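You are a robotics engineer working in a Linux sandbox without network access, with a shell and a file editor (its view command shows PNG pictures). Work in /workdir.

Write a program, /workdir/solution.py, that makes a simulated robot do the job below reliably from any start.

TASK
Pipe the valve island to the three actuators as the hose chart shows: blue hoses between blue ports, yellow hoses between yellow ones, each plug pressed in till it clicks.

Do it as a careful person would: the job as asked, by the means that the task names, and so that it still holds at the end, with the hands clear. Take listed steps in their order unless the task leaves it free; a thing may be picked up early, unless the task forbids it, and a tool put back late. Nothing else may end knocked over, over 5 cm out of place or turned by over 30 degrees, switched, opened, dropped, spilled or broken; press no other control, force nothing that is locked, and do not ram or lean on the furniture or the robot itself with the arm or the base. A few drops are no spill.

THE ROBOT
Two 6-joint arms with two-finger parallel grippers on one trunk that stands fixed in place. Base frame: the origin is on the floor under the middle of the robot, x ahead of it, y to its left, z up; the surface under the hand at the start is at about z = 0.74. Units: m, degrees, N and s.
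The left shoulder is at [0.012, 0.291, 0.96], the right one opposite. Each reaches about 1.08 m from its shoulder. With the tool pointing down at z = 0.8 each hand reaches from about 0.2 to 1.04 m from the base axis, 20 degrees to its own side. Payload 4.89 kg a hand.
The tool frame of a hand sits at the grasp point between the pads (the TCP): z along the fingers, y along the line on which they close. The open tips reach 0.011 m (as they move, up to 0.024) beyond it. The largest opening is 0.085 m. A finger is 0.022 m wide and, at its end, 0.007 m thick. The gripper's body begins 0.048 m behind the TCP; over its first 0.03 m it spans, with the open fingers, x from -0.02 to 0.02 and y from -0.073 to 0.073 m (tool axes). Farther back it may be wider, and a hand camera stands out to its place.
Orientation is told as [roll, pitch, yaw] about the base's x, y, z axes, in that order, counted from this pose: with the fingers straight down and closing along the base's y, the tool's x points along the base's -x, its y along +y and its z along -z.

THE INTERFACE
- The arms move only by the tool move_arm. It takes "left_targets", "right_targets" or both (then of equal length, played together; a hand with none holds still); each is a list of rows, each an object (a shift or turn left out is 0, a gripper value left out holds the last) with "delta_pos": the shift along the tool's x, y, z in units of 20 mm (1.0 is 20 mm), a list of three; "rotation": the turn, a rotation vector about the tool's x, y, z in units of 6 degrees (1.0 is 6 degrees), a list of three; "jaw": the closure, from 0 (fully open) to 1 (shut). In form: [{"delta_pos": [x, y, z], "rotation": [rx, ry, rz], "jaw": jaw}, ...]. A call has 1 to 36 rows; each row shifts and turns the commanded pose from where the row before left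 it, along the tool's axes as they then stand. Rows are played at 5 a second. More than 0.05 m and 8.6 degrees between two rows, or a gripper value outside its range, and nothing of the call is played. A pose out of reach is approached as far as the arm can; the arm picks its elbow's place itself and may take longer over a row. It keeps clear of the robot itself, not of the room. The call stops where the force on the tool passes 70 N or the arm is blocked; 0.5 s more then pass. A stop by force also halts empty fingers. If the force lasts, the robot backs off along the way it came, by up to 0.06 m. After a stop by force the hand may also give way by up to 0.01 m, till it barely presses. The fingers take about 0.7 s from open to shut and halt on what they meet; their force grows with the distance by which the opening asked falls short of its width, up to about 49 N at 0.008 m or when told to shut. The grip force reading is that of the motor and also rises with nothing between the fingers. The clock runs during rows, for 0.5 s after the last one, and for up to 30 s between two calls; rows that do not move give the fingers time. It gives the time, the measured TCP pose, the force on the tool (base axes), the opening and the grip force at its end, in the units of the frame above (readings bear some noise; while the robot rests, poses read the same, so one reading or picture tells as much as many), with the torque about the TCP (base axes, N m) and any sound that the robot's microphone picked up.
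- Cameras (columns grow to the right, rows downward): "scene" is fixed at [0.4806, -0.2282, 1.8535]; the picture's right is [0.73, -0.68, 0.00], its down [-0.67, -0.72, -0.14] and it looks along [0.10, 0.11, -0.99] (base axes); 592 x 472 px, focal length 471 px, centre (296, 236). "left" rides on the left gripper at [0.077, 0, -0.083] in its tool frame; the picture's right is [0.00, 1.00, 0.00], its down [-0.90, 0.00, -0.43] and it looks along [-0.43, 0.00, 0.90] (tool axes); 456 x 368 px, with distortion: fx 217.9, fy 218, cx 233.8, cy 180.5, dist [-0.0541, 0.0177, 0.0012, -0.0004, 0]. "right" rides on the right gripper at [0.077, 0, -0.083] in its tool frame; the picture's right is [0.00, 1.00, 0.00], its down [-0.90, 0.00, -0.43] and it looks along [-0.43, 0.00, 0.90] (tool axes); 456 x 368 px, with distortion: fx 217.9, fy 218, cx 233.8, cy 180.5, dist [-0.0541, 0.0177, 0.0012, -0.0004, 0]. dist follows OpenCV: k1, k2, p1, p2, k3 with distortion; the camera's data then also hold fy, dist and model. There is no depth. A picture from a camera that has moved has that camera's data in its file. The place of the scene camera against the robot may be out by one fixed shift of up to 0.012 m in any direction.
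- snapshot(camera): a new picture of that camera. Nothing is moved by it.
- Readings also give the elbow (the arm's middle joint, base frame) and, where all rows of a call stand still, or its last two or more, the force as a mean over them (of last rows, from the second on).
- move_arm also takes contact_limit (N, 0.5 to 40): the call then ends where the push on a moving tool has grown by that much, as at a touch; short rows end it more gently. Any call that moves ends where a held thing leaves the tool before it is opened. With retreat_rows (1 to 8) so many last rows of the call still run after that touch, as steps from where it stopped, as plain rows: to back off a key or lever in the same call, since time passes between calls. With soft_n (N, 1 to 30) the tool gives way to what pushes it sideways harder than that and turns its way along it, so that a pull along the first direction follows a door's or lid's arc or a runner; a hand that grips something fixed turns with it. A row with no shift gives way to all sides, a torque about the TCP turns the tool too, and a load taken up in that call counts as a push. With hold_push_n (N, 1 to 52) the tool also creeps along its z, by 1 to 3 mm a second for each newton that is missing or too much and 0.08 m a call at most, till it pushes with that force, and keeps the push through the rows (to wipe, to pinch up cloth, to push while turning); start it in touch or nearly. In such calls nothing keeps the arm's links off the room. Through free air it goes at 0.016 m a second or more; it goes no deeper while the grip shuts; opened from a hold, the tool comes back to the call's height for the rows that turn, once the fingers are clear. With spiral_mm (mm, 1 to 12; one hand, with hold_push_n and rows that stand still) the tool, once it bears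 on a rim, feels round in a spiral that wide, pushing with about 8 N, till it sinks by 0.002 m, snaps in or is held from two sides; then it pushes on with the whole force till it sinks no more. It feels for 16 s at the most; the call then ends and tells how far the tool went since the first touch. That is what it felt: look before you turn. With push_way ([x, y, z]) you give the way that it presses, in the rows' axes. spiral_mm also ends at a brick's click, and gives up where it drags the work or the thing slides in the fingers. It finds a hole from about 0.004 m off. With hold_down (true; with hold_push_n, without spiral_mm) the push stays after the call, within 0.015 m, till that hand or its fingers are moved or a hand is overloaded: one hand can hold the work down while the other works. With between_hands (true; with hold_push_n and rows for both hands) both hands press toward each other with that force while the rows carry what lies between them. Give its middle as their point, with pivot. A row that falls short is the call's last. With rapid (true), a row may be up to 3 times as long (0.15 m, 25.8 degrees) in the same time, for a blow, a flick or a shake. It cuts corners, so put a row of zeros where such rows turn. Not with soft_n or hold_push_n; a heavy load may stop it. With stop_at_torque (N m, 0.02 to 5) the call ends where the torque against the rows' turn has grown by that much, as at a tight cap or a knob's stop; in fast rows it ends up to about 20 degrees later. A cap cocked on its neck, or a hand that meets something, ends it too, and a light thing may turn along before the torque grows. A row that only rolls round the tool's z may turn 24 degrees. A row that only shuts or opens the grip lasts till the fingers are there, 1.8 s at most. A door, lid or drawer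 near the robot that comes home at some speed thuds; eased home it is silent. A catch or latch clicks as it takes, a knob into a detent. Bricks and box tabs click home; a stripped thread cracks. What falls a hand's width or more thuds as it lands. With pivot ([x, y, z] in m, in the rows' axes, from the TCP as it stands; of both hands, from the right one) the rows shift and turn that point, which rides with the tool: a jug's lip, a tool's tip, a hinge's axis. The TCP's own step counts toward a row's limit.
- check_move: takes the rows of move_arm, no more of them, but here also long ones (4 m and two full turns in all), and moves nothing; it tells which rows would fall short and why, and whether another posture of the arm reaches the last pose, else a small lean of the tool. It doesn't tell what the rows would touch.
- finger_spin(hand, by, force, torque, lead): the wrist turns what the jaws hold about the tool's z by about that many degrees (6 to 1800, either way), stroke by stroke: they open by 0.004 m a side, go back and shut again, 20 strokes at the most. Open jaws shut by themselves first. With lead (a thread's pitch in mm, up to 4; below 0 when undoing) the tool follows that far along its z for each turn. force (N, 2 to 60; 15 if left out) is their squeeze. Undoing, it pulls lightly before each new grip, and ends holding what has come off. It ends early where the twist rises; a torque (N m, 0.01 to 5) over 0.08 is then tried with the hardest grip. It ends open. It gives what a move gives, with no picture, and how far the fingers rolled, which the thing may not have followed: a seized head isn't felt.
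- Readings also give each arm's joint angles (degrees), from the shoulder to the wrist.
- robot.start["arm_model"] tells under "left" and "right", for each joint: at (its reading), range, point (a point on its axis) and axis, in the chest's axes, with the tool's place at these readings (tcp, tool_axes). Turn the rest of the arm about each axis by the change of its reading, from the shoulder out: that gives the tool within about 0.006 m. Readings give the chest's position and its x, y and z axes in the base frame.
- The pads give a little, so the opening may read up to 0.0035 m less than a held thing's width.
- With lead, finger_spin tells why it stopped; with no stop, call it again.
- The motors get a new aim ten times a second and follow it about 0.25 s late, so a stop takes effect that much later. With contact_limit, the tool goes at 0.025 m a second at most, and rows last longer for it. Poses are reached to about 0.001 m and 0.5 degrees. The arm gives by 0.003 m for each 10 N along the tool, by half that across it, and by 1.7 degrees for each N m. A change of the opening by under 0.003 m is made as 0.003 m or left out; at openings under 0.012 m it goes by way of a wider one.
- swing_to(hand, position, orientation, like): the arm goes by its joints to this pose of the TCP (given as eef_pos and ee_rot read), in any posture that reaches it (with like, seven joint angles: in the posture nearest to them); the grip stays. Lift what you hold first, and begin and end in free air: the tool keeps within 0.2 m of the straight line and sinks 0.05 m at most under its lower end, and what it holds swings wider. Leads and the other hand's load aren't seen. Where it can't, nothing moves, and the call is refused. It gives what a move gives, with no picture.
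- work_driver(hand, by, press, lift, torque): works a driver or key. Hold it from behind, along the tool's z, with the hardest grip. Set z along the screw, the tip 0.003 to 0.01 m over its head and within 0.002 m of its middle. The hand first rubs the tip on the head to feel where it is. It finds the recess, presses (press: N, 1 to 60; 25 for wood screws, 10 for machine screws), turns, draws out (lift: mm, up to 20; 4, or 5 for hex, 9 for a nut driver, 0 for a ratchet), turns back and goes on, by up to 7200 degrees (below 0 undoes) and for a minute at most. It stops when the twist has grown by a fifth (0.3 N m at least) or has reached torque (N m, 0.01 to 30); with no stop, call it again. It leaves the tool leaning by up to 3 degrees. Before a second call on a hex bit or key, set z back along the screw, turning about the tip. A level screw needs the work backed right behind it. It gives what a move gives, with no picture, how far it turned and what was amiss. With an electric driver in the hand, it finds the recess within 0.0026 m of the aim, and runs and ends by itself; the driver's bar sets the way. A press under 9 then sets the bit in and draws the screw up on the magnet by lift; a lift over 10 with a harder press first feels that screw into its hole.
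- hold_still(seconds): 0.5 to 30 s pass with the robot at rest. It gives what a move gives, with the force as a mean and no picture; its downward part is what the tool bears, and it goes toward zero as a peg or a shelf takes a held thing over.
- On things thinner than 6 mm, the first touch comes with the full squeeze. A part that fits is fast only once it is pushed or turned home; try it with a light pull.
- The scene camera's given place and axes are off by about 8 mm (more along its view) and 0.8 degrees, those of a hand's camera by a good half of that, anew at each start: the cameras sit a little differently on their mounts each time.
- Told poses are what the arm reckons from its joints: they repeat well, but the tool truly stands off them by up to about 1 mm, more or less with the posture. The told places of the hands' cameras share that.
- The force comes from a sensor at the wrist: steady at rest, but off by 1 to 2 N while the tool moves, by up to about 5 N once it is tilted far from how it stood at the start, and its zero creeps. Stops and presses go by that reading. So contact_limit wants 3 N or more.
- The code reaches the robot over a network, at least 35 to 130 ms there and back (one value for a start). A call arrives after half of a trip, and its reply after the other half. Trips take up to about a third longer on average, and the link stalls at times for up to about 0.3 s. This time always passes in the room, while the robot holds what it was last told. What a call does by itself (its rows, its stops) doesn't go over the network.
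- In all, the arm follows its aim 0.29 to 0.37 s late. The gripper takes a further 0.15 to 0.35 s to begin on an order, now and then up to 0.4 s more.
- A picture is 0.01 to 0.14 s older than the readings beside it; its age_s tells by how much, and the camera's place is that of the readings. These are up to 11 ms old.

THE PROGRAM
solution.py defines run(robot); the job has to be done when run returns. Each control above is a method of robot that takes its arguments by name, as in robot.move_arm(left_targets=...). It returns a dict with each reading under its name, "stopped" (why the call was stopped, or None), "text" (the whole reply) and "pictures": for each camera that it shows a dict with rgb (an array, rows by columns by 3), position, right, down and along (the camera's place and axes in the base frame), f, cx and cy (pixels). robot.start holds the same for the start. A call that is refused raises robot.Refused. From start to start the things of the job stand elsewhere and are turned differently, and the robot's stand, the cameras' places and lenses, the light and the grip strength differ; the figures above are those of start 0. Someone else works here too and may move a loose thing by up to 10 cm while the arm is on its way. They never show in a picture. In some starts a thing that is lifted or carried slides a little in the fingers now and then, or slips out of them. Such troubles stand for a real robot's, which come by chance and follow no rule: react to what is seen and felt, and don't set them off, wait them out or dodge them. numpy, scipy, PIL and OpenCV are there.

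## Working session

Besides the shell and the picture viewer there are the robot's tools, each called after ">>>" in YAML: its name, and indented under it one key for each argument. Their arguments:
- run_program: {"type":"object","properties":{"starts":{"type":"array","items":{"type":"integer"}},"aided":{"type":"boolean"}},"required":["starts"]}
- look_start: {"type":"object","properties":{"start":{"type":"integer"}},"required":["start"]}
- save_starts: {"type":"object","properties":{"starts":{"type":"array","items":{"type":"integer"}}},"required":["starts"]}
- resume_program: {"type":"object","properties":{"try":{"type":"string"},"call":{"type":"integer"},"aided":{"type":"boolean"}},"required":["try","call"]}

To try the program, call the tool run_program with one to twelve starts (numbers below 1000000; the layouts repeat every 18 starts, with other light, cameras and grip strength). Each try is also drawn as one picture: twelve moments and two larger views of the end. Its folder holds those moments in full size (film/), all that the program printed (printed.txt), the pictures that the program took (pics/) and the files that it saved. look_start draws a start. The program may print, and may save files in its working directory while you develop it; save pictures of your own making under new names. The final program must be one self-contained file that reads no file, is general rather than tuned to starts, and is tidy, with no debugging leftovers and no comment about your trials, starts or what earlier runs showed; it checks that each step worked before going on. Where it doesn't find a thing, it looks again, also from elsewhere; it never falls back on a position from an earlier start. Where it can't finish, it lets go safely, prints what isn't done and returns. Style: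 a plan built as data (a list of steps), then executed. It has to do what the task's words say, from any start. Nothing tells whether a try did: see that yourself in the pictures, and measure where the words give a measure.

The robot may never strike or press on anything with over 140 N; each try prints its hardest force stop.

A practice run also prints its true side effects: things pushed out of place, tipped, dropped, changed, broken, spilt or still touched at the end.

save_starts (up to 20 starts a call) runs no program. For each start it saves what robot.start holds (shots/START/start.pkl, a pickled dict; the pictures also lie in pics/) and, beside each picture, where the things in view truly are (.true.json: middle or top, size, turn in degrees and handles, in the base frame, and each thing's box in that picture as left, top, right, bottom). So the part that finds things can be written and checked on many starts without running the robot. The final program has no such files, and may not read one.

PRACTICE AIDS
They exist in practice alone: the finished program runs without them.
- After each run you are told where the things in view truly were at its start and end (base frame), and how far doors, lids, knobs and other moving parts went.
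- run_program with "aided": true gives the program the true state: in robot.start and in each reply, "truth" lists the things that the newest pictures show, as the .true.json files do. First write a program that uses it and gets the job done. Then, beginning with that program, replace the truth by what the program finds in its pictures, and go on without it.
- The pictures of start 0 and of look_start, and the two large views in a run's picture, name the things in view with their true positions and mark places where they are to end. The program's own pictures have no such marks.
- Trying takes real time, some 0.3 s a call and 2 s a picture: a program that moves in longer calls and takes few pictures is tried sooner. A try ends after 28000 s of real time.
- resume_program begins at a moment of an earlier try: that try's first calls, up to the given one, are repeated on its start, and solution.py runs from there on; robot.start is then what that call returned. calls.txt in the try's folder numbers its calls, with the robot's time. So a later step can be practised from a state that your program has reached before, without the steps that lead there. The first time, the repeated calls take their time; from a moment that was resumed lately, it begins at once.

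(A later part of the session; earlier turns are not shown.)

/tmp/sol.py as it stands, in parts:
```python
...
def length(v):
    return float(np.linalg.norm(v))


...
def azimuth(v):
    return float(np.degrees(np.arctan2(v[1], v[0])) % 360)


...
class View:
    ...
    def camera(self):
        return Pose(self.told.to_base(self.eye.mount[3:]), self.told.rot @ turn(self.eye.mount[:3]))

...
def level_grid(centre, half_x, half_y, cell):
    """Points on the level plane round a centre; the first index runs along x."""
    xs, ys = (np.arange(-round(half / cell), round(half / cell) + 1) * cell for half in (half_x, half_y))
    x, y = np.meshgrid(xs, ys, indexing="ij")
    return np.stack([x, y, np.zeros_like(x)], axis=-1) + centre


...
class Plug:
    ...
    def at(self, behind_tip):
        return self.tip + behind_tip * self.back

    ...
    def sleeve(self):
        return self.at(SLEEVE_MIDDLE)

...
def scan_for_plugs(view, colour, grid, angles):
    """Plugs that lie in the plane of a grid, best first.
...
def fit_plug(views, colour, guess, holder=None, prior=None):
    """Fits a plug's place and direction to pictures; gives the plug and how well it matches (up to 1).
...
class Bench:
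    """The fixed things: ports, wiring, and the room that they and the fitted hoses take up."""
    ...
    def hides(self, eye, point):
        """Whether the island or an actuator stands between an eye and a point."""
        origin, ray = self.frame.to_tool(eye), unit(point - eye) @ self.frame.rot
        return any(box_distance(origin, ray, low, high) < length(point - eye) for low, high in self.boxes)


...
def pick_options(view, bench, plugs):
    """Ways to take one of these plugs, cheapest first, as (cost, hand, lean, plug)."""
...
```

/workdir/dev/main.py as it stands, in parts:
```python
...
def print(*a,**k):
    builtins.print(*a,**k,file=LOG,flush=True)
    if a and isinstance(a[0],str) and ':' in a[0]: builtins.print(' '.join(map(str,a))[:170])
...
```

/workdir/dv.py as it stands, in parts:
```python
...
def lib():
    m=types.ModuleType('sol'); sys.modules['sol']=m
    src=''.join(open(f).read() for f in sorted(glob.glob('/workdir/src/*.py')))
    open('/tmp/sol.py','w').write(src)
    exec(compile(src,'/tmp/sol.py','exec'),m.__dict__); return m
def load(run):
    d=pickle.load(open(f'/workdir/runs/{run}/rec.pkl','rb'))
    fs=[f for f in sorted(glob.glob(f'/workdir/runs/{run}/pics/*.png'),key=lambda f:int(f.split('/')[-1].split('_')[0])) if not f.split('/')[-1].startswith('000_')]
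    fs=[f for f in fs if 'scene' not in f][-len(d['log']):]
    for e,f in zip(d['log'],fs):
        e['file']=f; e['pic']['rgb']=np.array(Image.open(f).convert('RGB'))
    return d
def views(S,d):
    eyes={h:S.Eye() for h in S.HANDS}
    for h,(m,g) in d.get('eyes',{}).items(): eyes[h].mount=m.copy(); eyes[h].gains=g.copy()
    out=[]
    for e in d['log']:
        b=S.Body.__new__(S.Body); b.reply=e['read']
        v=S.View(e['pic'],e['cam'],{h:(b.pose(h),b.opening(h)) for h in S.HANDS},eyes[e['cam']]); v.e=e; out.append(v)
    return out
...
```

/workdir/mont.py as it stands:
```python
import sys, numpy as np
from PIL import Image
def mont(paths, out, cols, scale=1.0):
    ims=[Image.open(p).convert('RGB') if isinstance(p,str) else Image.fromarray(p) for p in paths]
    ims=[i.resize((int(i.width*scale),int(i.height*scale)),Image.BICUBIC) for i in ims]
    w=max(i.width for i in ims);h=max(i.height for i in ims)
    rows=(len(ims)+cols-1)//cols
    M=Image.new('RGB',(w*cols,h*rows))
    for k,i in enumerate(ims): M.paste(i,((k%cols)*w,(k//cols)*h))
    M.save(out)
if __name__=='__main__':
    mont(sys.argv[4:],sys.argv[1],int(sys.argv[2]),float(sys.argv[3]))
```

```bash
cd /workdir && cat src/50_fetch.py
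```

```text
# -------------------------------------------- getting both ends into the hands

GRIP_LEAN = 50
SAFE_Z = 1.06
FRONT_LINE = -0.105
GRIP_OPENING = 0.032
# Balls (centre in the tool frame, radius) that enclose a hand, its camera and the wrist.
HAND_BALLS = np.array([(0, y, z, r) for y, z, r in ((0.018, 0.012, 0.013), (0.024, -0.02, 0.016), (0.04, -0.06, 0.022),
                                                    (0, -0.1, 0.045), (0, -0.16, 0.045), (0, -0.25, 0.07))
                       for y in {y, -y}] + [(0.08, 0, -0.09, 0.03)])


def grip_at(lean, depth):
    """A plug in the tool frame, taken at this lean with its axis so deep inside the pads' corner."""
    t = np.radians(lean)
    back, inward = -np.array([np.cos(t), 0, np.sin(t)]), np.array([np.sin(t), 0, -np.cos(t)])
    return Plug(np.array([-0.011, 0, 0.0245]) + depth * inward - np.interp(lean, (20, 50), (0.035, 0.03)) * back, back)


def holding(grip, plug, camera_side):
    """The hand pose that brings a gripped plug to a place, with the camera toward an azimuth."""
    rot = attitude(camera_side, 0)
    here, there = grip.back, plug.back @ rot
    rot = rot @ turn([0, np.arctan2(there[0], there[2]) - np.arctan2(here[0], here[2]), 0])
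    rot = turn(np.cross(rot @ grip.back, plug.back)) @ rot
    return Pose(plug.tip - rot @ grip.tip, rot)


def ready(bench, hand):
    return Pose(bench.place(FRONT_LINE - 0.02, 0.36 * SIDE[hand], SAFE_Z), attitude(mirrored(hand, 130), -25))


def travel(body, goals, width=None):
    """Takes empty hands to poses, over the top of everything."""
    paths = {}
    for hand, goal in goals.items():
        start = body.aim[hand]
        paths[hand] = [pose.shifted(max(SAFE_Z - pose.pos[2], 0) * UP) for pose in (start, goal)] + [goal]
    body.go(paths, step=0.048, width=width and dict.fromkeys(goals, width))


def holds_hose(body, hand):
    return 0.003 < body.opening(hand) < 0.0185


def holds_plug(body, hand):
    return 0.011 < body.opening(hand) < 0.0185


def lying(plug):
    return np.array([3000 * (plug.sleeve[2] - TABLE_Z - 0.007), 30 * plug.back[2]])


def loose_plugs(view, bench, colour, middle, half_x, half_y):
    """The plugs of a colour that lie on the bench round a place."""
    grid = level_grid([middle[0], middle[1], TABLE_Z + 0.0075], half_x, half_y, 0.0015)
    plugs = []
    for guess, _ in scan_for_plugs(view, colour, grid, np.arange(0, 360, 10))[:14]:
        if not bench.hides(view.camera.pos, guess.sleeve):
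            plug, match = fit_plug([view], colour, guess, prior=lying)
            if match > 0.78 and all(length(plug.sleeve - other.sleeve) > 0.01 for other in plugs):
                plugs.append(plug)
    return plugs


def room_beside(view, plug):
    """How far from a lying plug's axis the bench is free of hoses, on its more crowded side."""
    aside = np.cross(plug.back, UP)
    offsets = np.arange(0.011, 0.031, 0.001)
    lengthwise = plug.at(np.arange(0.018, 0.043, 0.002)[:, None]) - 0.003 * UP
    hoses = view.tint["blue"] + view.tint["yellow"]
    taken = np.max([view.sample(hoses, lengthwise[None] + sign * offsets[:, None, None] * aside).max(axis=1)
                    for sign in (-1, 1)], axis=0) > 0.6
    taken[:2] = False
    return offsets[taken.argmax()] if taken.any() else offsets[-1]


def pick_options(view, bench, plugs):
    """Ways to take one of these plugs, cheapest first, as (cost, hand, lean, plug)."""
    options = []
    for plug, lean, hand in itertools.product(plugs, (GRIP_LEAN, 20), HANDS):
        side = azimuth(-plug.back)
        pose = holding(grip_at(lean, 0.007), plug, side)
        clearance = min((bench.clearance(pose.shifted(lift * UP).to_base(HAND_BALLS[:, :3])) - HAND_BALLS[:, 3]).min()
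                        for lift in (0, 0.07))
        place = bench.frame.to_tool(plug.sleeve)
        awry = abs((mirrored(hand, side) - 110 + 180) % 360 - 180)
        if clearance > -0.004 and abs(side - 180) < 150:
            cost = (300 * max(0.025 - room_beside(view, plug), 0) + 100 * max(0.012 - clearance, 0)
                    + 1.5 * (lean != GRIP_LEAN) + max(awry - 40, 0) / 40
                    + 4 * max(0.25 - SIDE[hand] * place[1], 0) - 2 * place[0])
            options.append((cost, hand, lean, plug))
    return sorted(options, key=lambda option: option[0])


def choose_plug(body, bench, colour, shunned):
    """Looks over the bench and chooses a loose plug, the hand to take it and its lean."""
    first = "left" if colour == "blue" else "right"
    options = []
    for hand, ahead, left, z in ((first, -0.01, 0.36, 1.03), (OTHER[first], -0.01, 0.36, 1.03),
                                 (first, -0.06, 0.05, SAFE_Z), (first, 0.1, 0.45, SAFE_Z),
                                 (OTHER[first], 0.1, 0.45, SAFE_Z)):
        station = body.within_reach(hand, Pose(bench.place(ahead, left * SIDE[hand], z), attitude(180, 10)))
        travel(body, {hand: station, OTHER[hand]: ready(bench, OTHER[hand])}, GRIP_OPENING)
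        view = body.look(hand)
        plugs = loose_plugs(view, bench, colour, station.pos, 0.24, 0.36)
        options += [(cost + 2 * sum(length(plug.sleeve - place) < 0.015 for place in shunned), taker, lean, plug)
                    for cost, taker, lean, plug in pick_options(view, bench, plugs)]
        options.sort(key=lambda option: option[0])
        if options and options[0][0] < 3:
            break
    for _, hand, lean, plug in options:
        if body.reaches(hand, holding(grip_at(lean, 0.007), plug, azimuth(-plug.back))):
            return hand, lean, plug
    raise Trouble(f"no {colour} plug lies within reach")


def pick(body, bench, colour, shunned):
    """Takes a plug off the bench; gives the hand and the plug's place in it."""
    hand, lean, plug = choose_plug(body, bench, colour, shunned)
    print(" pick", hand, lean, plug.sleeve[:2].round(3), round(azimuth(-plug.back)))
    grip = grip_at(lean, 0.007)

    def above(height):
        return holding(grip, Plug(plug.tip, unit(plug.back * [1, 1, 0])), azimuth(-plug.back)).shifted(height * UP)

    travel(body, {hand: above(0.07).shifted(0.055 * plug.back), OTHER[hand]: ready(bench, OTHER[hand])}, GRIP_OPENING)
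    view = body.look(hand)
    near = [found for found in loose_plugs(view, bench, colour, plug.sleeve, 0.05, 0.05)
            if length(found.sleeve - plug.sleeve) < 0.015 and angle_between(found.back, plug.back) < 25]
    if not near:
        raise Trouble("the plug is no longer where it lay")
    plug = near[0]
    width = float(np.clip(2 * (room_beside(view, plug) - 0.009), 0.023, GRIP_OPENING))
    body.go({hand: [above(0.016)]}, width={hand: width})
    seen, match = fit_plug([body.look(hand)], colour, plug, prior=lying)
    if match < 0.6 or length(seen.sleeve - plug.sleeve) > 0.006:
        body.go({hand: [above(0.07)]})
        raise Trouble("the plug is not between the fingers")
    shunned.append(plug.sleeve)
    body.move({hand: [above(0.009), above(-0.003)]}, step=0.005, contact_limit=5)
    height = body.pose(hand).pos[2] - above(0).pos[2]
    if height < 0.004:
        body.move({hand: [above(max(height, -0.001) + 0.0013)]}, rest=0)
        body.set_jaws(hand, 0)
        body.go({hand: [above(0.05)]}, step=0.015)
        if holds_plug(body, hand):
            return hand, grip
    body.set_jaws(hand, GRIP_OPENING)
    body.go({hand: [above(0.07)]})
    raise Trouble("the plug was not caught")


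def hang(body, bench, hand, grip):
    """Holds one end high over the front of the bench; gives where the other should hang."""
    side = mirrored(hand, 90)
    outward = heading(side)
    back = np.cos(np.radians(20)) * UP - np.sin(np.radians(20)) * outward
    now = bench.frame.to_tool(body.aim[hand].to_base(grip.tip))
    tips = [bench.place(FRONT_LINE, 0.0, 1.025)]
    if body.aim[hand].pos[2] < 0.9 and abs(now[1]) > 0.2:
        beside = now[1] + 0.03 * SIDE[hand]
        tips = [bench.place(now[0], beside, 1.045), bench.place(FRONT_LINE, beside, 1.045)] + tips
    path = [holding(grip, Plug(tip, back), side) for tip in tips]
    body.go({hand: path}, step=0.025)
    if not holds_hose(body, hand):
        raise Trouble("the hose slipped from the fingers")
    return Plug(tips[-1] - 0.155 * outward - 0.225 * UP, UP)


def hanging(plug):
    return 3 * plug.back[:2]


def find_hanging(views, colour, expected):
    """The plug that hangs near an expected place, by two pictures."""
    sights = []
    for view in views:
        aside = unit(np.cross(expected.sleeve - view.camera.pos, UP))
        flat = level_grid(np.zeros(3), 0.09, 0.09, 0.001)
        grid = expected.sleeve + flat[..., :1] * UP + flat[..., 1:2] * aside
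        found = scan_for_plugs(view, colour, grid, np.arange(-32, 33, 8))[:5]
        sights.append([unit(plug.sleeve - view.camera.pos) for plug, _ in found])
    eyes = [view.camera.pos for view in views]
    best, plug = 0.55, None
    for rays in itertools.product(*sights):
        far = np.linalg.lstsq(np.stack([rays[0], -rays[1]], axis=1), eyes[1] - eyes[0], rcond=None)[0]
        points = [eye + distance * ray for eye, distance, ray in zip(eyes, far, rays)]
        middle = np.mean(points, axis=0)
        if length(points[0] - points[1]) < 0.012 and length(middle - expected.sleeve) < 0.09:
            fitted, match = fit_plug(views, colour, Plug(middle - SLEEVE_MIDDLE * UP, UP), prior=hanging)
            if match > best:
                best, plug = match, fitted
    return plug


def take_hanging(body, bench, hand, colour, expected):
    """Takes the plug that hangs from the other hand; gives its place in the fingers."""
    grip, side = grip_at(GRIP_LEAN, 0.0105), mirrored(hand, 105)
    views, plug = [], None
    for camera_side in (100, 150, 100, 135, 85, 160, 110):
        station = viewpoint((plug or expected).sleeve, mirrored(hand, camera_side), -50, 0.17 if plug else 0.22)
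        if views:
            body.go({hand: [station]}, rest=2)
        else:
            travel(body, {hand: station}, 0.04)
        views.append(body.look(hand))
        before, plug = plug, len(views) > 1 and find_hanging(views[-2:], colour, plug or expected)
        if before and plug and length(plug.sleeve - before.sleeve) < 0.006:
            break
    else:
        raise Trouble("the hanging plug was not found")
    goal = holding(grip, plug, side)
    body.go({hand: [goal.shifted(0.03 * heading(side) + 0.01 * UP), goal]}, step=0.02)
    body.set_jaws(hand, 0)
    if not holds_plug(body, hand):
        body.set_jaws(hand, 0.04)
        body.go({hand: [goal.shifted(0.06 * heading(side))]})
        raise Trouble("the hanging plug was not caught")
    return grip


def between_pads(plug):
    return np.array([6000 * plug.sleeve[1], 60 * plug.back[1]])


def slide(view, colour, grip):
    """How far a held plug seems to its own hand's camera to sit back along its axis, and how well it matches."""
    def on_axis(plug):
        return np.append(20000 * np.cross(plug.sleeve - grip.sleeve, grip.back), 600 * (plug.back - grip.back))

    seen, match = fit_plug([view], colour, grip, view.hand, on_axis)
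    return np.array([(seen.tip - grip.tip) @ grip.back, match])


def show_plugs(body, bench, grips):
    """Shows each hand's plug to the other hand's camera; gives each camera's picture."""
    views = {}
    for viewer in sorted(HANDS, key=lambda hand: -body.aim[hand].pos[2]):
        paths = {}
        for hand in HANDS:
            side, ahead, z = (135, -0.005, 0.915) if hand == viewer else (108, 0.005, 0.85)
            tip = bench.place(FRONT_LINE + ahead, 0.045 * SIDE[hand], z)
            paths[hand] = [holding(grips[hand], Plug(tip, UP), mirrored(hand, side))]
        body.go(paths, step=0.025, rest=2)
        views[viewer] = body.look(viewer)
    return views


def fit_to_press(grip):
    """Whether a plug sits so in the fingers that it can be pressed in without their touching the port."""
    corner = (np.array([0.011, 0, 0.0245]) - grip.tip) @ grip.back
    return angle_between(grip.back, grip_at(GRIP_LEAN, 0).back) < 14 and 0.0095 < corner < 0.026


def drop_end(body, bench, hand, grips):
    """Lets one end go, so high that it comes to hang from the other hand."""
    body.go({h: [holding(grips[h], Plug(bench.place(FRONT_LINE, 0.07 * SIDE[h], 1.0), UP), mirrored(h, 105))]
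             for h in HANDS}, step=0.025)
    body.set_jaws(hand, 0.04)
    del grips[hand]
    body.go({hand: [body.aim[hand].shifted(0.12 * heading(mirrored(hand, 105)))]})


def measure_grips(body, bench, colour, grips):
    """Corrects the grips by sight; gives how each plug then looks to its own hand's camera."""
    views = show_plugs(body, bench, grips)
    sights, poor = {}, []
    for hand in HANDS:
        seen, match = fit_plug([views[OTHER[hand]]], colour, grips[hand], hand, between_pads)
        print(f" grip {hand[0]} {1000 * body.opening(hand):.1f} fwd {1000 * (seen.tip - grips[hand].tip) @ np.cross([0, 1, 0], seen.back):.1f} up {1000 * (seen.tip - grips[hand].tip) @ seen.back:.1f} {angle_between(seen.back, grips[hand].back):.0f}deg m{match:.2f}", end="")
        if length(seen.tip - grips[hand].tip) < 0.004:
            seen = Plug((seen.tip + grips[hand].tip) / 2, unit(seen.back + grips[hand].back))
        if match > 0.75 and holds_plug(body, hand) and fit_to_press(seen):
            grips[hand], sights[hand] = seen, slide(views[hand], colour, seen)
        else:
            poor.append(hand)
    if poor:
        if all(holds_hose(body, hand) for hand in HANDS):
            drop_end(body, bench, min(poor, key=list(grips).index), grips)
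        raise Trouble("a plug sits badly in the fingers")
    return sights


def fetch(body, bench, colour, grips, shunned):
    """Gets one end of a hose into each hand that is still empty."""
    if not grips:
        hand, grips[hand] = pick(body, bench, colour, shunned)
    if len(grips) == 1:
        hand = next(iter(grips))
        expected = hang(body, bench, hand, grips[hand])
        grips[OTHER[hand]] = take_hanging(body, bench, OTHER[hand], colour, expected)
```

```bash
cd /workdir && cat src/60_plug_in.py src/70_plan.py; cat dev/rec.py dev/main.py; cat dv.py
```

```text
# -------------------------------------------------------- pressing the plugs in

RELEASE_OPENING = 0.025
# Where to feel for a hole, as steps (ahead, aside) from where it should be.
PROBES = [(0.0, 0.0)] + [(radius * np.cos(a), radius * np.sin(a)) for radius, count in ((0.0022, 6), (0.0043, 10))
                         for a in sorted(np.arange(count) * 2 * np.pi / count, key=lambda a: -abs(np.cos(a)))]


@dataclass
class End:
    """One end of a hose: its port, the azimuth from which a hand comes to it, and how far it has got."""
    port: np.ndarray
    side: float
    entered: bool = False
    snapped: bool = False
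    unloaded: np.ndarray = None

    def pose(self, grip, height, back=0.0):
        return holding(grip, Plug(self.port + height * UP + back * heading(self.side), UP), self.side)

    def depth(self, pose, grip):
        return self.port[2] - pose.to_base(grip.tip)[2]


def carry(body, bench, colour, ends, grips, sights):
    """Brings both plugs over their ports, from above the hoses already fitted."""
    z = 0.975 if len(bench.arches) else 0.9
    paths = {}
    for hand, end in ends.items():
        start, grip = body.aim[hand], grips[hand]
        paths[hand] = [start.shifted((z - start.to_base(grip.tip)[2]) * UP), end.pose(grip, z - end.port[2], 0.03),
                       end.pose(grip, 0.025, 0.015), end.pose(grip, 0.014)]
    body.go(paths, step=0.025, rest=3)
    for hand, end in ends.items():
        end.unloaded = body.load(hand)
        slid, better = slide(body.look(hand), colour, grips[hand]) - sights[hand]
        print(f" hover {hand[0]} {1000 * slid:.1f} {better:.2f}", end="")
        if not holds_plug(body, hand) or abs(slid) > 0.0015 or better < -0.35:
            raise Trouble("a plug has slid in the fingers")


def rocking(pose, angles):
    return [pose] + [pose.shifted(0.0022 * heading(angle + half)) for angle in angles for half in (0, 180)] + [pose]


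def unload(body, hand, end):
    """Takes the push off a plug and notes whether it was heard to snap."""
    body.move({hand: [body.pose(hand)]}, rest=0)
    end.snapped = "snap" in body.sounds


def enter(body, hand, end, grip):
    """Sets a plug's stem into its port, feeling about for the hole where it lands on the rim."""
    ahead = -heading(end.side)
    body.sounds = ""
    for n, (forward, aside) in enumerate(PROBES):
        top = end.pose(grip, 0.003).shifted(forward * ahead + aside * np.cross(UP, ahead))
        body.go({hand: [Pose(np.append(body.aim[hand].pos[:2], top.pos[2]), top.rot), top]}, step=0.01, rest=0)
        if not body.move({hand: [top.shifted(-0.022 * UP)]}, step=0.004, contact_limit=6):
            break
        touch = end.depth(body.pose(hand), grip)
        body.move({hand: rocking(body.aim[hand].shifted(-0.007 * UP), (end.side, end.side + 90))}, step=0.005)
        depth = end.depth(body.pose(hand), grip)
        print(f" [{1000 * touch:.1f} {1000 * depth:.1f}]", end="")
        if not holds_plug(body, hand):
            break
        if depth > 0.004 or depth > max(touch + 0.0006, 0.002):
            unload(body, hand, end)
            end.entered = True
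            print(" in", hand[0], (1000 * (body.pose(hand).pos - end.pose(grip, 0).pos) @ np.array([ahead, np.cross(UP, ahead)]).T).round(1), *body.sounds.split())
            return
    raise Trouble("a plug did not go into its port")


def push(body, hand, end, forces):
    """Pushes down with each force in turn till the plug snaps, easing off what tilts it and rocking a little."""
    start = body.pose(hand)
    for wanted, angles in itertools.product(forces, ((), (0, 90, 45, 135))):
        force, torque = body.load(hand) - end.unloaded
        if "snap" in body.sounds or start.pos[2] - body.pose(hand).pos[2] > 0.011:
            break
        tilting = torque + np.cross(body.pose(hand).pos - end.port, force)
        ease = np.clip(0.006 * np.cross(tilting, UP), -0.002, 0.002)
        goal = body.aim[hand].shifted(ease - 0.00053 * (wanted - force[2]) * UP)
        body.move({hand: rocking(goal, angles)}, step=0.005)
        print(f" {(body.load(hand) - end.unloaded)[0, 2]:.0f}N/{1000 * (start.pos[2] - body.pose(hand).pos[2]):.1f}", end="")
    unload(body, hand, end)
    print("", hand[0], *body.sounds.split())


def take_neck(body, hand, end):
    """Moves the grip from the sleeve of an entered plug to the crimp just over it."""
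    rot, height = attitude(end.side, GRIP_LEAN - 90), 0.031
    for _ in range(4):
        body.set_jaws(hand, RELEASE_OPENING)
        body.go({hand: [Pose(end.port + height * UP - rot @ [0.011, 0, 0.0245], rot)]}, step=0.015, rest=3)
        end.unloaded = body.load(hand)
        body.set_jaws(hand, 0)
        print(" neck", body.opening(hand), end="")
        if not holds_hose(body, hand):
            break
        if 0.0065 < body.opening(hand) < 0.011:
            return
        height += 0.002 if holds_plug(body, hand) else -0.002
    raise Trouble("a plug does not stand in its port")


def press_home(body, ends, grips):
    """Presses the entered plugs till they snap: by the sleeve, and where that is not enough by its shoulder."""
    for hand, end in ends.items():
        if not end.snapped:
            body.sounds = ""
            push(body, hand, end, (30,))
            if not end.snapped and end.depth(body.pose(hand), grips[hand]) < 0.005:
                raise Trouble("a plug is stuck at the mouth of its port")
    for hand, end in ends.items():
        if not end.snapped:
            body.sounds = ""
            take_neck(body, hand, end)
            push(body, hand, end, (36, 45, 54, 62, 62))
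            if not end.snapped:
                raise Trouble("a plug did not snap home")


def let_go(body, ends):
    """Opens the fingers and draws the hands back the way they lean."""
    body.send({hand: [{"jaw": jaw_for(RELEASE_OPENING)}] for hand in ends})
    paths = {}
    for hand, end in ends.items():
        clear = body.aim[hand].shifted(0.04 * heading(end.side) + 0.008 * UP)
        paths[hand] = [clear, clear.shifted(0.06 * heading(end.side) + 0.07 * UP)]
    body.go(paths, step=0.025)


def unplug(body, hand, end, grips):
    """Draws a plug out of its port again, by its sleeve."""
    if not holds_plug(body, hand):
        grips[hand] = grip_at(GRIP_LEAN, 0.0105)
        body.set_jaws(hand, RELEASE_OPENING)
        body.move({hand: [end.pose(grips[hand], -SEATED_DEPTH if end.snapped else -0.008)]}, step=0.015)
        body.set_jaws(hand, 0)
    body.move({hand: [body.aim[hand].shifted(0.04 * UP)]}, step=0.004)
    end.entered = end.snapped = False


def regroup(body, bench, ends, grips):
    """After a mishap, brings the plugs still held back over the front of the bench and frees the other hand."""
    for hand, end in ends.items():
        if end.entered:
            unplug(body, hand, end, grips)
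    for hand in [hand for hand in grips if not holds_hose(body, hand)]:
        del grips[hand]
        body.set_jaws(hand, RELEASE_OPENING)
    lifts, returns = {}, {}
    for hand in HANDS:
        start = body.aim[hand]
        if hand not in grips:
            lifts[hand] = [start.shifted(max(SAFE_Z - start.pos[2], 0) * UP)]
            returns[hand] = [ready(bench, hand)]
        elif bench.frame.to_tool(start.to_base(grips[hand].tip))[0] > FRONT_LINE + 0.05:
            z = 0.98 if len(grips) == 2 else 1.08
            lifts[hand] = [start.shifted((z - start.to_base(grips[hand].tip)[2]) * UP)]
            tip = bench.place(FRONT_LINE, 0.06 * SIDE[hand], z)
            returns[hand] = [holding(grips[hand], Plug(tip, UP), mirrored(hand, 114))]
    for paths in (lifts, returns):
        if paths:
            body.move(paths, step=0.025)
            body.aim.update({hand: body.pose(hand) for hand in paths})


def put_down(body, bench, grips):
    """Lays what the hands hold on the front of the bench."""
    if grips:
        body.move({hand: [holding(grip, Plug(bench.place(FRONT_LINE, 0.12 * SIDE[hand], TABLE_Z + 0.02), UP),
                                  mirrored(hand, 100))] for hand, grip in grips.items()}, step=0.02)
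        body.send({hand: [{"jaw": jaw_for(GRIP_OPENING)}] for hand in grips})
        grips.clear()


# ---------------------------------------------------------------- the plan

ATTEMPTS = 6


@dataclass
class Step:
    name: str
    colour: str
    ends: dict


def make_plan(body, bench):
    """The hoses in the order of fitting: the longest, lowest arch first and the middle actuator not last."""
    def span(valve):
        return length((bench.ports[1, bench.wiring[valve]] - bench.ports[0, valve]).mean(axis=0))

    def reachable(hand, port, side):
        for _ in range(5):
            end = End(port, mirrored(hand, side))
            if body.reaches(hand, end.pose(grip_at(GRIP_LEAN, 0.007), 0.99 - port[2], -0.01)):
                break
            side += 10
        return end

    middle = bench.wiring.index(1)
    first, last = sorted(set(range(3)) - {middle}, key=span, reverse=True)
    plan = []
    for valve in (first, middle, last):
        actuator = bench.wiring[valve]
        far_hand = HANDS[bench.wiring[last if valve == middle else valve] // 2]
        near_hand = OTHER[far_hand]
        for k in sorted(range(2), key=lambda k: SIDE[far_hand] * bench.ports[1, actuator, k, 1]):
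            ends = {near_hand: reachable(near_hand, bench.ports[0, valve, k], 170),
                    far_hand: reachable(far_hand, bench.ports[1, actuator, k], 102)}
            plan.append(Step(f"{COLOURS[k]} hose of valve {valve + 1}", COLOURS[k], ends))
    return plan


def fit_hose(body, bench, step):
    """Carries out one step of the plan, going over it again after a mishap; tells whether it worked."""
    grips, shunned = {}, []
    for _ in range(ATTEMPTS):
        try:
            fetch(body, bench, step.colour, grips, shunned)
            sights = measure_grips(body, bench, step.colour, grips)
            carry(body, bench, step.colour, step.ends, grips, sights)
            for hand, end in step.ends.items():
                enter(body, hand, end, grips[hand])
            press_home(body, step.ends, grips)
        except Trouble as trouble:
            print(f"{step.name}: {trouble}", body.robot.calls)
            regroup(body, bench, step.ends, grips)
        else:
            let_go(body, step.ends)
            bench.add_hose(*(end.port for end in step.ends.values()))
            return True
    put_down(body, bench, grips)
    return False


def run(robot):
    body = Body(robot)
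    bench = survey(body)
    for step in make_plan(body, bench):
        print(step.name, body.reply["t"], body.robot.calls)
        if not fit_hose(body, bench, step):
            print(f"not done: {step.name}")
            break
    travel(body, {hand: ready(bench, hand) for hand in HANDS})


# ---- DEV
import pickle, time, sys
np.set_printoptions(precision=4, suppress=True, linewidth=200)
class Rec:
    def __init__(s, robot):
        s.r = robot; s.start = robot.start; s.Refused = robot.Refused; s.log = []; s.last = robot.start; s.calls = 0; s.truth = None
    def __getattr__(s, name):
        f = getattr(s.r, name)
        def call(**kw):
            r = f(**kw); s.calls += 1
            if name == 'snapshot':
                c = kw['camera']; p = {k: v for k, v in r['pictures'][c].items() if k != 'rgb'}
                fr = sys._getframe(1); names = []
                while fr and len(names) < 6: names.append(fr.f_code.co_name); fr = fr.f_back
                s.truth = r.get('truth')
                s.log.append(dict(cam=c, pic=p, read={k: v for k, v in s.last.items() if k.startswith(('left', 'right')) or k == 't'}, truth=r.get('truth'), who=names, call=s.calls))
            elif 'left_eef_pos' in r: s.last = r
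            return r
        return call
    def save(s, **extra):
        pickle.dump(dict(log=s.log, **extra), open('rec.pkl', 'wb'))
import builtins
LOG=open('log.txt','w')
def print(*a,**k):
    builtins.print(*a,**k,file=LOG,flush=True)
    if a and isinstance(a[0],str) and ':' in a[0]: builtins.print(' '.join(map(str,a))[:170])
_run=run
_Body=Body
class Body(_Body):
    last=None
    def __init__(s,robot):
        super().__init__(robot); Body.last=s
    def call(s,control,**kw):
        r=super().call(control,**kw)
        if r.get('heard') and r['heard']!='snap': print(f"<{r['heard']} @{s.robot.calls} {sys._getframe(3).f_code.co_name}>",end='')
        if r.get('stopped') and 'contact_limit' not in kw: print(f"<STOP {r['stopped'][:60]} @{s.robot.calls}>",end='')
        return r
_survey=survey
KEEP={}
def survey(body):
    b=_survey(body); KEEP['ports']=b.ports; KEEP['wiring']=b.wiring; return b
def run(robot):
    robot=Rec(robot)
    try:
        _run(robot)
        KEEP['end']=robot.r.snapshot(camera='scene').get('truth')
    except Trouble as e: print('trouble:',e,robot.calls)
    finally: robot.save(eyes={h:(e.mount,e.gains) for h,e in Body.last.eyes.items()},**KEEP)
import glob, pickle, sys, numpy as np, cv2, types
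from PIL import Image
from mont import mont
np.set_printoptions(precision=4,suppress=True,linewidth=200)
def lib():
    m=types.ModuleType('sol'); sys.modules['sol']=m
    src=''.join(open(f).read() for f in sorted(glob.glob('/workdir/src/*.py')))
    open('/tmp/sol.py','w').write(src)
    exec(compile(src,'/tmp/sol.py','exec'),m.__dict__); return m
def load(run):
    d=pickle.load(open(f'/workdir/runs/{run}/rec.pkl','rb'))
    fs=[f for f in sorted(glob.glob(f'/workdir/runs/{run}/pics/*.png'),key=lambda f:int(f.split('/')[-1].split('_')[0])) if not f.split('/')[-1].startswith('000_')]
    fs=[f for f in fs if 'scene' not in f][-len(d['log']):]
    for e,f in zip(d['log'],fs):
        e['file']=f; e['pic']['rgb']=np.array(Image.open(f).convert('RGB'))
    return d
def views(S,d):
    eyes={h:S.Eye() for h in S.HANDS}
    for h,(m,g) in d.get('eyes',{}).items(): eyes[h].mount=m.copy(); eyes[h].gains=g.copy()
    out=[]
    for e in d['log']:
        b=S.Body.__new__(S.Body); b.reply=e['read']
        v=S.View(e['pic'],e['cam'],{h:(b.pose(h),b.opening(h)) for h in S.HANDS},eyes[e['cam']]); v.e=e; out.append(v)
    return out
def u8(a): return np.clip(a,0,255).astype(np.uint8)
def tintimg(v): return u8(np.stack([v.tint['yellow'],v.tint['yellow'],v.tint['blue']],-1)*210)
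def crop(img,c,half,scale):
    M=np.float32([[scale,0,half*scale-c[0]*scale],[0,scale,half*scale-c[1]*scale]])
    return cv2.warpAffine(img,M,(2*half*scale,2*half*scale),flags=cv2.INTER_CUBIC)
def drawplug(im,v,p,col=(255,0,0),scale=1,off=(0,0)):
    q=((v.project([p.at(0),p.at(.017),p.at(.039)])-off+.5)*scale-.5)*16
    q=q.astype(int)
    cv2.line(im,tuple(q[0]),tuple(q[2]),col,1,cv2.LINE_AA,4); cv2.circle(im,tuple(q[0]),32,col,1,cv2.LINE_AA,4)
```

```bash
cd /workdir && cat runs/022_start17/log.txt | tail -30; cat > t7.py <<'E'
from dv import *
S=lib(); d=load('022_start17'); V=views(S,d)
bench=S.Bench(d['ports'],d['wiring'])
for v in V:
    if v.e['call']<420 or 'choose_plug' not in v.e['who']: continue
    print('call',v.e['call'],v.hand,v.hands[v.hand][0].pos)
    for t in v.e['truth'] or []:
        if 'plug' in t['name'] and t.get('middle',[0,0,1])[2]<.77: print('   true',t['name'],np.round(t.get('middle'),3))
    grid=S.level_grid([*v.hands[v.hand][0].pos[:2],S.TABLE_Z+.0075],.24,.36,.0015)
    for g,sc in S.scan_for_plugs(v,'yellow',grid,np.arange(0,360,10))[:14]:
        p,m=S.fit_plug([v],'yellow',g,prior=S.lying)
        print('  ',p.sleeve.round(3),round(S.azimuth(-p.back)),'scan %.2f m %.2f'%(sc,m),'hid',bench.hides(v.camera.pos,g.sleeve),[(round(c,1),h,l) for c,h,l,_ in S.pick_options(v,bench,[p])][:2])
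E
python3 t7.py
```

```text
yellow hose of valve 1 351.2 237
 pick right 50 [ 0.638 -0.551] 274
 grip l 14.0 fwd 1.9 up -0.7 1deg m0.98 grip r 15.9 fwd 1.0 up 0.7 0deg m0.95 hover l 0.9 0.01 hover r 0.6 -0.09 [-0.8 -0.7] [-1.0 -0.9] [2.9 5.0] in l [-1.7 -0.3]
 [3.9 4.3] in r [-0.3  0.8]
 26N/0.5 20N/6.4 l snap
 18N/5.0 29N/6.4 r
 neck 0.0089 34N/0.3 36N/0.6 43N/0.6 39N/4.6 r snap
blue hose of valve 2 452.6 295
 pick left 50 [0.612 0.285] 91
 grip l 15.9 fwd 1.2 up 1.4 1deg m0.92 grip r 14.0 fwd -1.2 up -0.3 2deg m0.85 hover l 0.2 0.05 hover r 0.2 0.06 [3.4 3.5] [0.4 0.4] [2.8 3.1] [3.4 3.9] [0.3 0.4] [0.4 0.4] [0.4 0.4] [0.4 0.5] [0.6 0.6] [0.5 0.5] [0.7 0.7] [0.7 0.6] [0.6 0.6] [0.5 0.5] [0.6 0.6] [0.6 0.6] [0.6 0.7]blue hose of valve 2: a plug did not go into its port 378
 grip l 15.9 fwd -1.7 up 1.3 5deg m0.92 grip r 14.0 fwd -0.4 up -0.4 1deg m0.91 hover l 0.3 0.05 hover r -0.4 0.07 [0.1 0.1] [2.3 3.2] in l [ 2.3 -0.3]
 [2.7 3.7] in r [-0.7  0.7]
 21N/2.3 29N/2.7 l
 20N/5.0 28N/6.3 r
 neck 0.0076 31N/0.2 33N/0.4 44N/0.6 42N/1.5 52N/1.7 45N/8.1 l snap
 neck 0.0084 36N/0.2 35N/0.4 45N/0.5 37N/5.6 r snap
yellow hose of valve 2 671.8 424
 pick right 20 [ 0.758 -0.327] 302
yellow hose of valve 2: the plug is no longer where it lay 431
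 pick right 50 [ 0.72  -0.282] 137
yellow hose of valve 2: the plug is no longer where it lay 442
 pick right 20 [ 0.758 -0.327] 302
yellow hose of valve 2: the plug is no longer where it lay 451
 pick right 50 [ 0.718 -0.282] 138
yellow hose of valve 2: the plug is no longer where it lay 462
 pick right 20 [ 0.758 -0.326] 302
yellow hose of valve 2: the plug is no longer where it lay 471
 pick right 50 [ 0.719 -0.283] 138
yellow hose of valve 2: the plug is no longer where it lay 482
not done: yellow hose of valve 2
call 427 right [ 0.779  -0.4604  1.03  ]
   [ 0.946 -0.818  0.747] 207 scan 0.98 m 0.54 hid False [(np.float64(3.4), 'right', 50), (np.float64(4.9), 'right', 20)]
   [ 0.644 -0.205  0.747] 133 scan 0.84 m 0.98 hid False [(np.float64(2.2), 'left', 50), (np.float64(3.2), 'left', 20)]
   [ 0.801 -0.147  0.747] 253 scan 0.73 m 0.88 hid True []
   [ 0.804 -0.135  0.747] 77 scan 0.72 m 0.71 hid True []
   [ 0.719 -0.283  0.747] 138 scan 0.42 m 0.79 hid False [(np.float64(1.9), 'left', 50), (np.float64(2.2), 'right', 50)]
   [ 0.758 -0.327  0.747] 302 scan 0.41 m 0.79 hid False [(np.float64(1.9), 'right', 20), (np.float64(2.0), 'right', 50)]
call 436 right [ 0.7792 -0.4604  1.0294]
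   [ 0.947 -0.817  0.747] 204 scan 0.91 m 0.55 hid False [(np.float64(3.4), 'right', 50), (np.float64(4.9), 'right', 20)]
   [ 0.644 -0.205  0.747] 132 scan 0.83 m 0.98 hid False [(np.float64(2.2), 'left', 50), (np.float64(3.2), 'left', 20)]
   [ 0.801 -0.147  0.747] 255 scan 0.73 m 0.89 hid True []
   [ 0.804 -0.134  0.747] 77 scan 0.70 m 0.67 hid True []
   [ 0.758 -0.327  0.747] 301 scan 0.42 m 0.78 hid False [(np.float64(1.9), 'right', 20), (np.float64(2.0), 'right', 50)]
   [ 0.718 -0.281  0.747] 137 scan 0.41 m 0.79 hid False [(np.float64(1.9), 'left', 50), (np.float64(2.2), 'right', 50)]
   [ 0.79  -0.22   0.747] 87 scan 0.41 m 0.77 hid True []
call 447 right [ 0.7786 -0.4595  1.0296]
   [ 0.947 -0.816  0.747] 203 scan 0.94 m 0.56 hid False [(np.float64(3.4), 'right', 50), (np.float64(4.9), 'right', 20)]
   [ 0.645 -0.205  0.747] 132 scan 0.83 m 0.97 hid False [(np.float64(2.2), 'left', 50), (np.float64(3.2), 'left', 20)]
   [ 0.801 -0.147  0.747] 253 scan 0.75 m 0.88 hid True []
   [ 0.804 -0.135  0.747] 76 scan 0.73 m 0.67 hid True []
   [ 0.719 -0.282  0.747] 137 scan 0.43 m 0.80 hid False [(np.float64(1.9), 'left', 50), (np.float64(2.2), 'right', 50)]
   [ 0.758 -0.327  0.747] 302 scan 0.42 m 0.79 hid False [(np.float64(2.0), 'right', 20), (np.float64(2.0), 'right', 50)]
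call 456 right [ 0.7786 -0.4603  1.0297]
   [ 0.947 -0.817  0.747] 206 scan 0.97 m 0.53 hid False [(np.float64(3.4), 'right', 50), (np.float64(4.9), 'right', 20)]
   [ 0.645 -0.205  0.747] 133 scan 0.84 m 0.98 hid False [(np.float64(2.2), 'left', 50), (np.float64(3.2), 'left', 20)]
   [ 0.804 -0.134  0.747] 71 scan 0.76 m 0.74 hid True []
   [ 0.801 -0.147  0.747] 254 scan 0.75 m 0.87 hid True []
   [ 0.756 -0.322  0.747] 304 scan 0.43 m 0.78 hid False [(np.float64(2.0), 'right', 20), (np.float64(6.6), 'left', 20)]
   [ 0.722 -0.285  0.747] 140 scan 0.43 m 0.78 hid False [(np.float64(2.1), 'left', 50), (np.float64(2.4), 'right', 50)]
   [ 0.706 -0.273  0.747] 136 scan 0.40 m 0.78 hid False [(np.float64(1.9), 'left', 50), (np.float64(2.3), 'right', 50)]
call 467 right [ 0.7789 -0.46    1.0302]
   [ 0.948 -0.817  0.747] 205 scan 0.93 m 0.55 hid False [(np.float64(3.4), 'right', 50), (np.float64(4.9), 'right', 20)]
   [ 0.645 -0.206  0.747] 133 scan 0.84 m 0.98 hid False [(np.float64(2.2), 'left', 50), (np.float64(3.2), 'left', 20)]
   [ 0.801 -0.147  0.747] 254 scan 0.73 m 0.89 hid True []
   [ 0.804 -0.135  0.747] 77 scan 0.71 m 0.69 hid True []
   [ 0.718 -0.282  0.747] 138 scan 0.43 m 0.79 hid False [(np.float64(1.9), 'left', 50), (np.float64(2.2), 'right', 50)]
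   [ 0.758 -0.328  0.747] 301 scan 0.42 m 0.79 hid False [(np.float64(1.9), 'right', 50), (np.float64(1.9), 'right', 20)]
   [ 0.735 -0.298  0.747] 322 scan 0.41 m 0.79 hid False [(np.float64(1.4), 'right', 50), (np.float64(3.0), 'right', 20)]
call 476 right [ 0.779  -0.4599  1.0299]
   [ 0.947 -0.817  0.747] 206 scan 0.93 m 0.55 hid False [(np.float64(3.4), 'right', 50), (np.float64(4.9), 'right', 20)]
   [ 0.645 -0.206  0.747] 133 scan 0.81 m 0.98 hid False [(np.float64(2.2), 'left', 50), (np.float64(3.2), 'left', 20)]
   [ 0.801 -0.147  0.747] 254 scan 0.74 m 0.87 hid True []
   [ 0.804 -0.136  0.747] 78 scan 0.74 m 0.69 hid True []
   [ 0.719 -0.283  0.747] 138 scan 0.44 m 0.79 hid False [(np.float64(1.9), 'left', 50), (np.float64(2.2), 'right', 50)]
```

```bash
cd /workdir && python3 - <<'E'
from dv import *
d=load('022_start17')
e=[e for e in d['log'] if e['truth']][3]
for t in e['truth']: print(t)
E
ls runs | tail -15; nproc
```

```text
{'name': 'blue air hose', 'centre': [0.62, 0.102, 0.744], 'corners': [[0.619, -0.066, 0.747], [0.619, -0.066, 0.747], [0.611, 0.27, 0.747], [0.611, 0.27, 0.747]], 'top_z': 0.747}
{'name': 'blue hose plug', 'centre': [0.62, -0.086, 0.747], 'size': [0.014, 0.016, 0.044], 'yaw': -179.0, 'tilt': 90, 'foot_top_z': [0.737, 0.757]}
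{'name': 'blue hose plug', 'centre': [0.611, 0.29, 0.747], 'size': [0.014, 0.016, 0.044], 'yaw': 1.0, 'tilt': 90, 'foot_top_z': [0.737, 0.757]}
{'name': 'blue air hose', 'centre': [0.652, 0.164, 0.744], 'corners': [[0.661, -0.004, 0.747], [0.661, -0.004, 0.747], [0.633, 0.331, 0.747], [0.633, 0.331, 0.747]], 'top_z': 0.747}
{'name': 'blue hose plug', 'centre': [0.663, -0.024, 0.747], 'size': [0.014, 0.016, 0.044], 'yaw': -175.0, 'tilt': 90, 'foot_top_z': [0.737, 0.757]}
{'name': 'blue hose plug', 'centre': [0.632, 0.351, 0.747], 'size': [0.014, 0.016, 0.044], 'yaw': 5.0, 'tilt': 90, 'foot_top_z': [0.737, 0.757]}
{'name': 'blue air hose', 'centre': [0.727, 0.182, 0.744], 'corners': [[0.723, 0.014, 0.747], [0.723, 0.014, 0.747], [0.722, 0.35, 0.747], [0.722, 0.35, 0.747]], 'top_z': 0.747}
{'name': 'blue hose plug', 'centre': [0.723, -0.006, 0.747], 'size': [0.014, 0.016, 0.044], 'yaw': -180.0, 'tilt': 90, 'foot_top_z': [0.737, 0.757]}
{'name': 'blue hose plug', 'centre': [0.722, 0.37, 0.747], 'size': [0.014, 0.016, 0.044], 'yaw': 0.0, 'tilt': 90, 'foot_top_z': [0.737, 0.757]}
{'name': 'yellow air hose', 'centre': [0.627, -0.368, 0.744], 'corners': [[0.635, -0.536, 0.747], [0.635, -0.536, 0.747], [0.61, -0.201, 0.747], [0.61, -0.201, 0.747]], 'top_z': 0.747}
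{'name': 'yellow hose plug', 'centre': [0.608, -0.181, 0.747], 'size': [0.014, 0.016, 0.044], 'yaw': 4.0, 'tilt': 90, 'foot_top_z': [0.737, 0.757]}
{'name': 'yellow hose plug', 'centre': [0.637, -0.556, 0.747], 'size': [0.014, 0.016, 0.044], 'yaw': -176.0, 'tilt': 90, 'foot_top_z': [0.737, 0.757]}
{'name': 'yellow air hose', 'centre': [0.7, -0.254, 0.744], 'corners': [[0.667, -0.418, 0.747], [0.725, -0.087, 0.747], [0.725, -0.087, 0.747], [0.667, -0.418, 0.747]], 'top_z': 0.747}
{'name': 'yellow hose plug', 'centre': [0.728, -0.068, 0.747], 'size': [0.014, 0.016, 0.044], 'yaw': -10.0, 'tilt': 90, 'foot_top_z': [0.737, 0.757]}
{'name': 'yellow hose plug', 'centre': [0.663, -0.438, 0.747], 'size': [0.014, 0.016, 0.044], 'yaw': 170.0, 'tilt': 90, 'foot_top_z': [0.737, 0.757]}
{'name': 'yellow air hose', 'centre': [0.776, -0.318, 0.745], 'corners': [[0.84, -0.474, 0.747], [0.84, -0.474, 0.747], [0.705, -0.166, 0.749], [0.705, -0.166, 0.749]], 'top_z': 0.749}
016_start0
017_start0
018_start0
019_start0
020_start0
021_start0
021_start4
022_start1
022_start10
022_start13
022_start15
022_start17
022_start5
022_start6
022_start8
2
```

```bash
cd /workdir && cat > t8.py <<'E'
from dv import *
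import os,time
S=lib()
rows=[]
for run in sorted(r for r in os.listdir('runs') if r[:3] in('021','022')):
    d=load(run); V=views(S,d); bench=S.Bench(d['ports'],d['wiring'])
    for v in V:
        w=v.e['who']
        if not ('choose_plug' in w or (w[2]=='pick' and v.hands[v.hand][0].pos[2]>.79)): continue
        far='choose_plug' in w
        for colour in S.COLOURS:
            T=[np.array(t['centre']) for t in v.e['truth'] or [] if t['name']==colour+' hose plug']
            pos=v.hands[v.hand][0].pos
            grid=S.level_grid([*pos[:2],S.TABLE_Z+.0075],*((.24,.36) if far else (.12,.12)),.0015)
            found=[]
            for g,sc in S.scan_for_plugs(v,colour,grid,np.arange(0,360,10))[:14]:
                if bench.hides(v.camera.pos,g.sleeve): continue
                p,m=S.fit_plug([v],colour,g,prior=S.lying)
                if m<.6: continue
                dist=min([S.length(p.at(.022)-t) for t in T if t[2]<.77]+[9])
                rows.append((run,v.e['call'],far,colour,sc,m,dist,S.length(p.sleeve-v.camera.pos),*p.sleeve[:2]))
pickle.dump(rows,open('v/rows.pkl','wb'))
E
time python3 t8.py; python3 - <<'E'
import pickle,numpy as np
R=pickle.load(open('/workdir/v/rows.pkl','rb'))
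for far in (1,0):
  for c in ('blue','yellow'):
    a=np.array([r[4:8] for r in R if r[2]==far and r[3]==c])
    t=a[a[:,2]<.008]; f=a[a[:,2]>=.008]
    print(far,c,len(t),len(f))
    print('  true scan',np.percentile(t[:,0],[0,2,5,10,50]).round(2),'match',np.percentile(t[:,1],[0,2,5,10,50]).round(2))
    f=f[f[:,1]>.76]
    print('  false',sorted([tuple(x.round(2).tolist()) for x in f],key=lambda x:-x[0])[:25])
E
```

```text
1 blue 114 14
  true scan [0.6  0.64 0.68 0.7  0.78] match [0.85 0.85 0.86 0.86 0.91]
  false []
1 yellow 91 54
  true scan [0.5  0.62 0.65 0.68 0.75] match [0.92 0.93 0.94 0.95 0.97]
  false [(0.84, 0.98, 9.0, 0.46), (0.84, 0.98, 9.0, 0.46), (0.84, 0.98, 9.0, 0.46), (0.83, 0.98, 9.0, 0.46), (0.83, 0.97, 9.0, 0.46), (0.81, 0.98, 9.0, 0.46), (0.79, 0.98, 0.05, 0.39), (0.79, 0.98, 0.04, 0.46), (0.76, 0.98, 0.17, 0.39), (0.74, 0.92, 0.09, 0.37), (0.73, 0.98, 0.06, 0.39), (0.72, 0.96, 0.19, 0.4), (0.71, 0.98, 0.1, 0.4), (0.71, 0.98, 0.1, 0.39), (0.71, 0.97, 0.05, 0.48), (0.71, 0.98, 0.09, 0.39), (0.69, 0.98, 0.07, 0.38), (0.69, 0.97, 9.0, 0.4), (0.69, 0.91, 0.09, 0.49), (0.69, 0.97, 0.1, 0.39), (0.69, 0.98, 0.06, 0.46), (0.67, 0.98, 0.15, 0.4), (0.64, 0.97, 0.24, 0.4), (0.64, 0.96, 0.07, 0.5), (0.61, 0.97, 0.05, 0.52)]
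0 blue 8 0
  true scan [0.84 0.84 0.84 0.85 0.88] match [0.92 0.92 0.92 0.93 0.93]
  false []
0 yellow 6 2
  true scan [0.83 0.83 0.84 0.84 0.88] match [0.97 0.97 0.98 0.98 0.98]
  false [(0.85, 0.98, 0.05, 0.22), (0.82, 0.98, 0.07, 0.22)]
real	1m6.781s
user	1m4.430s
sys	0m0.736s
```

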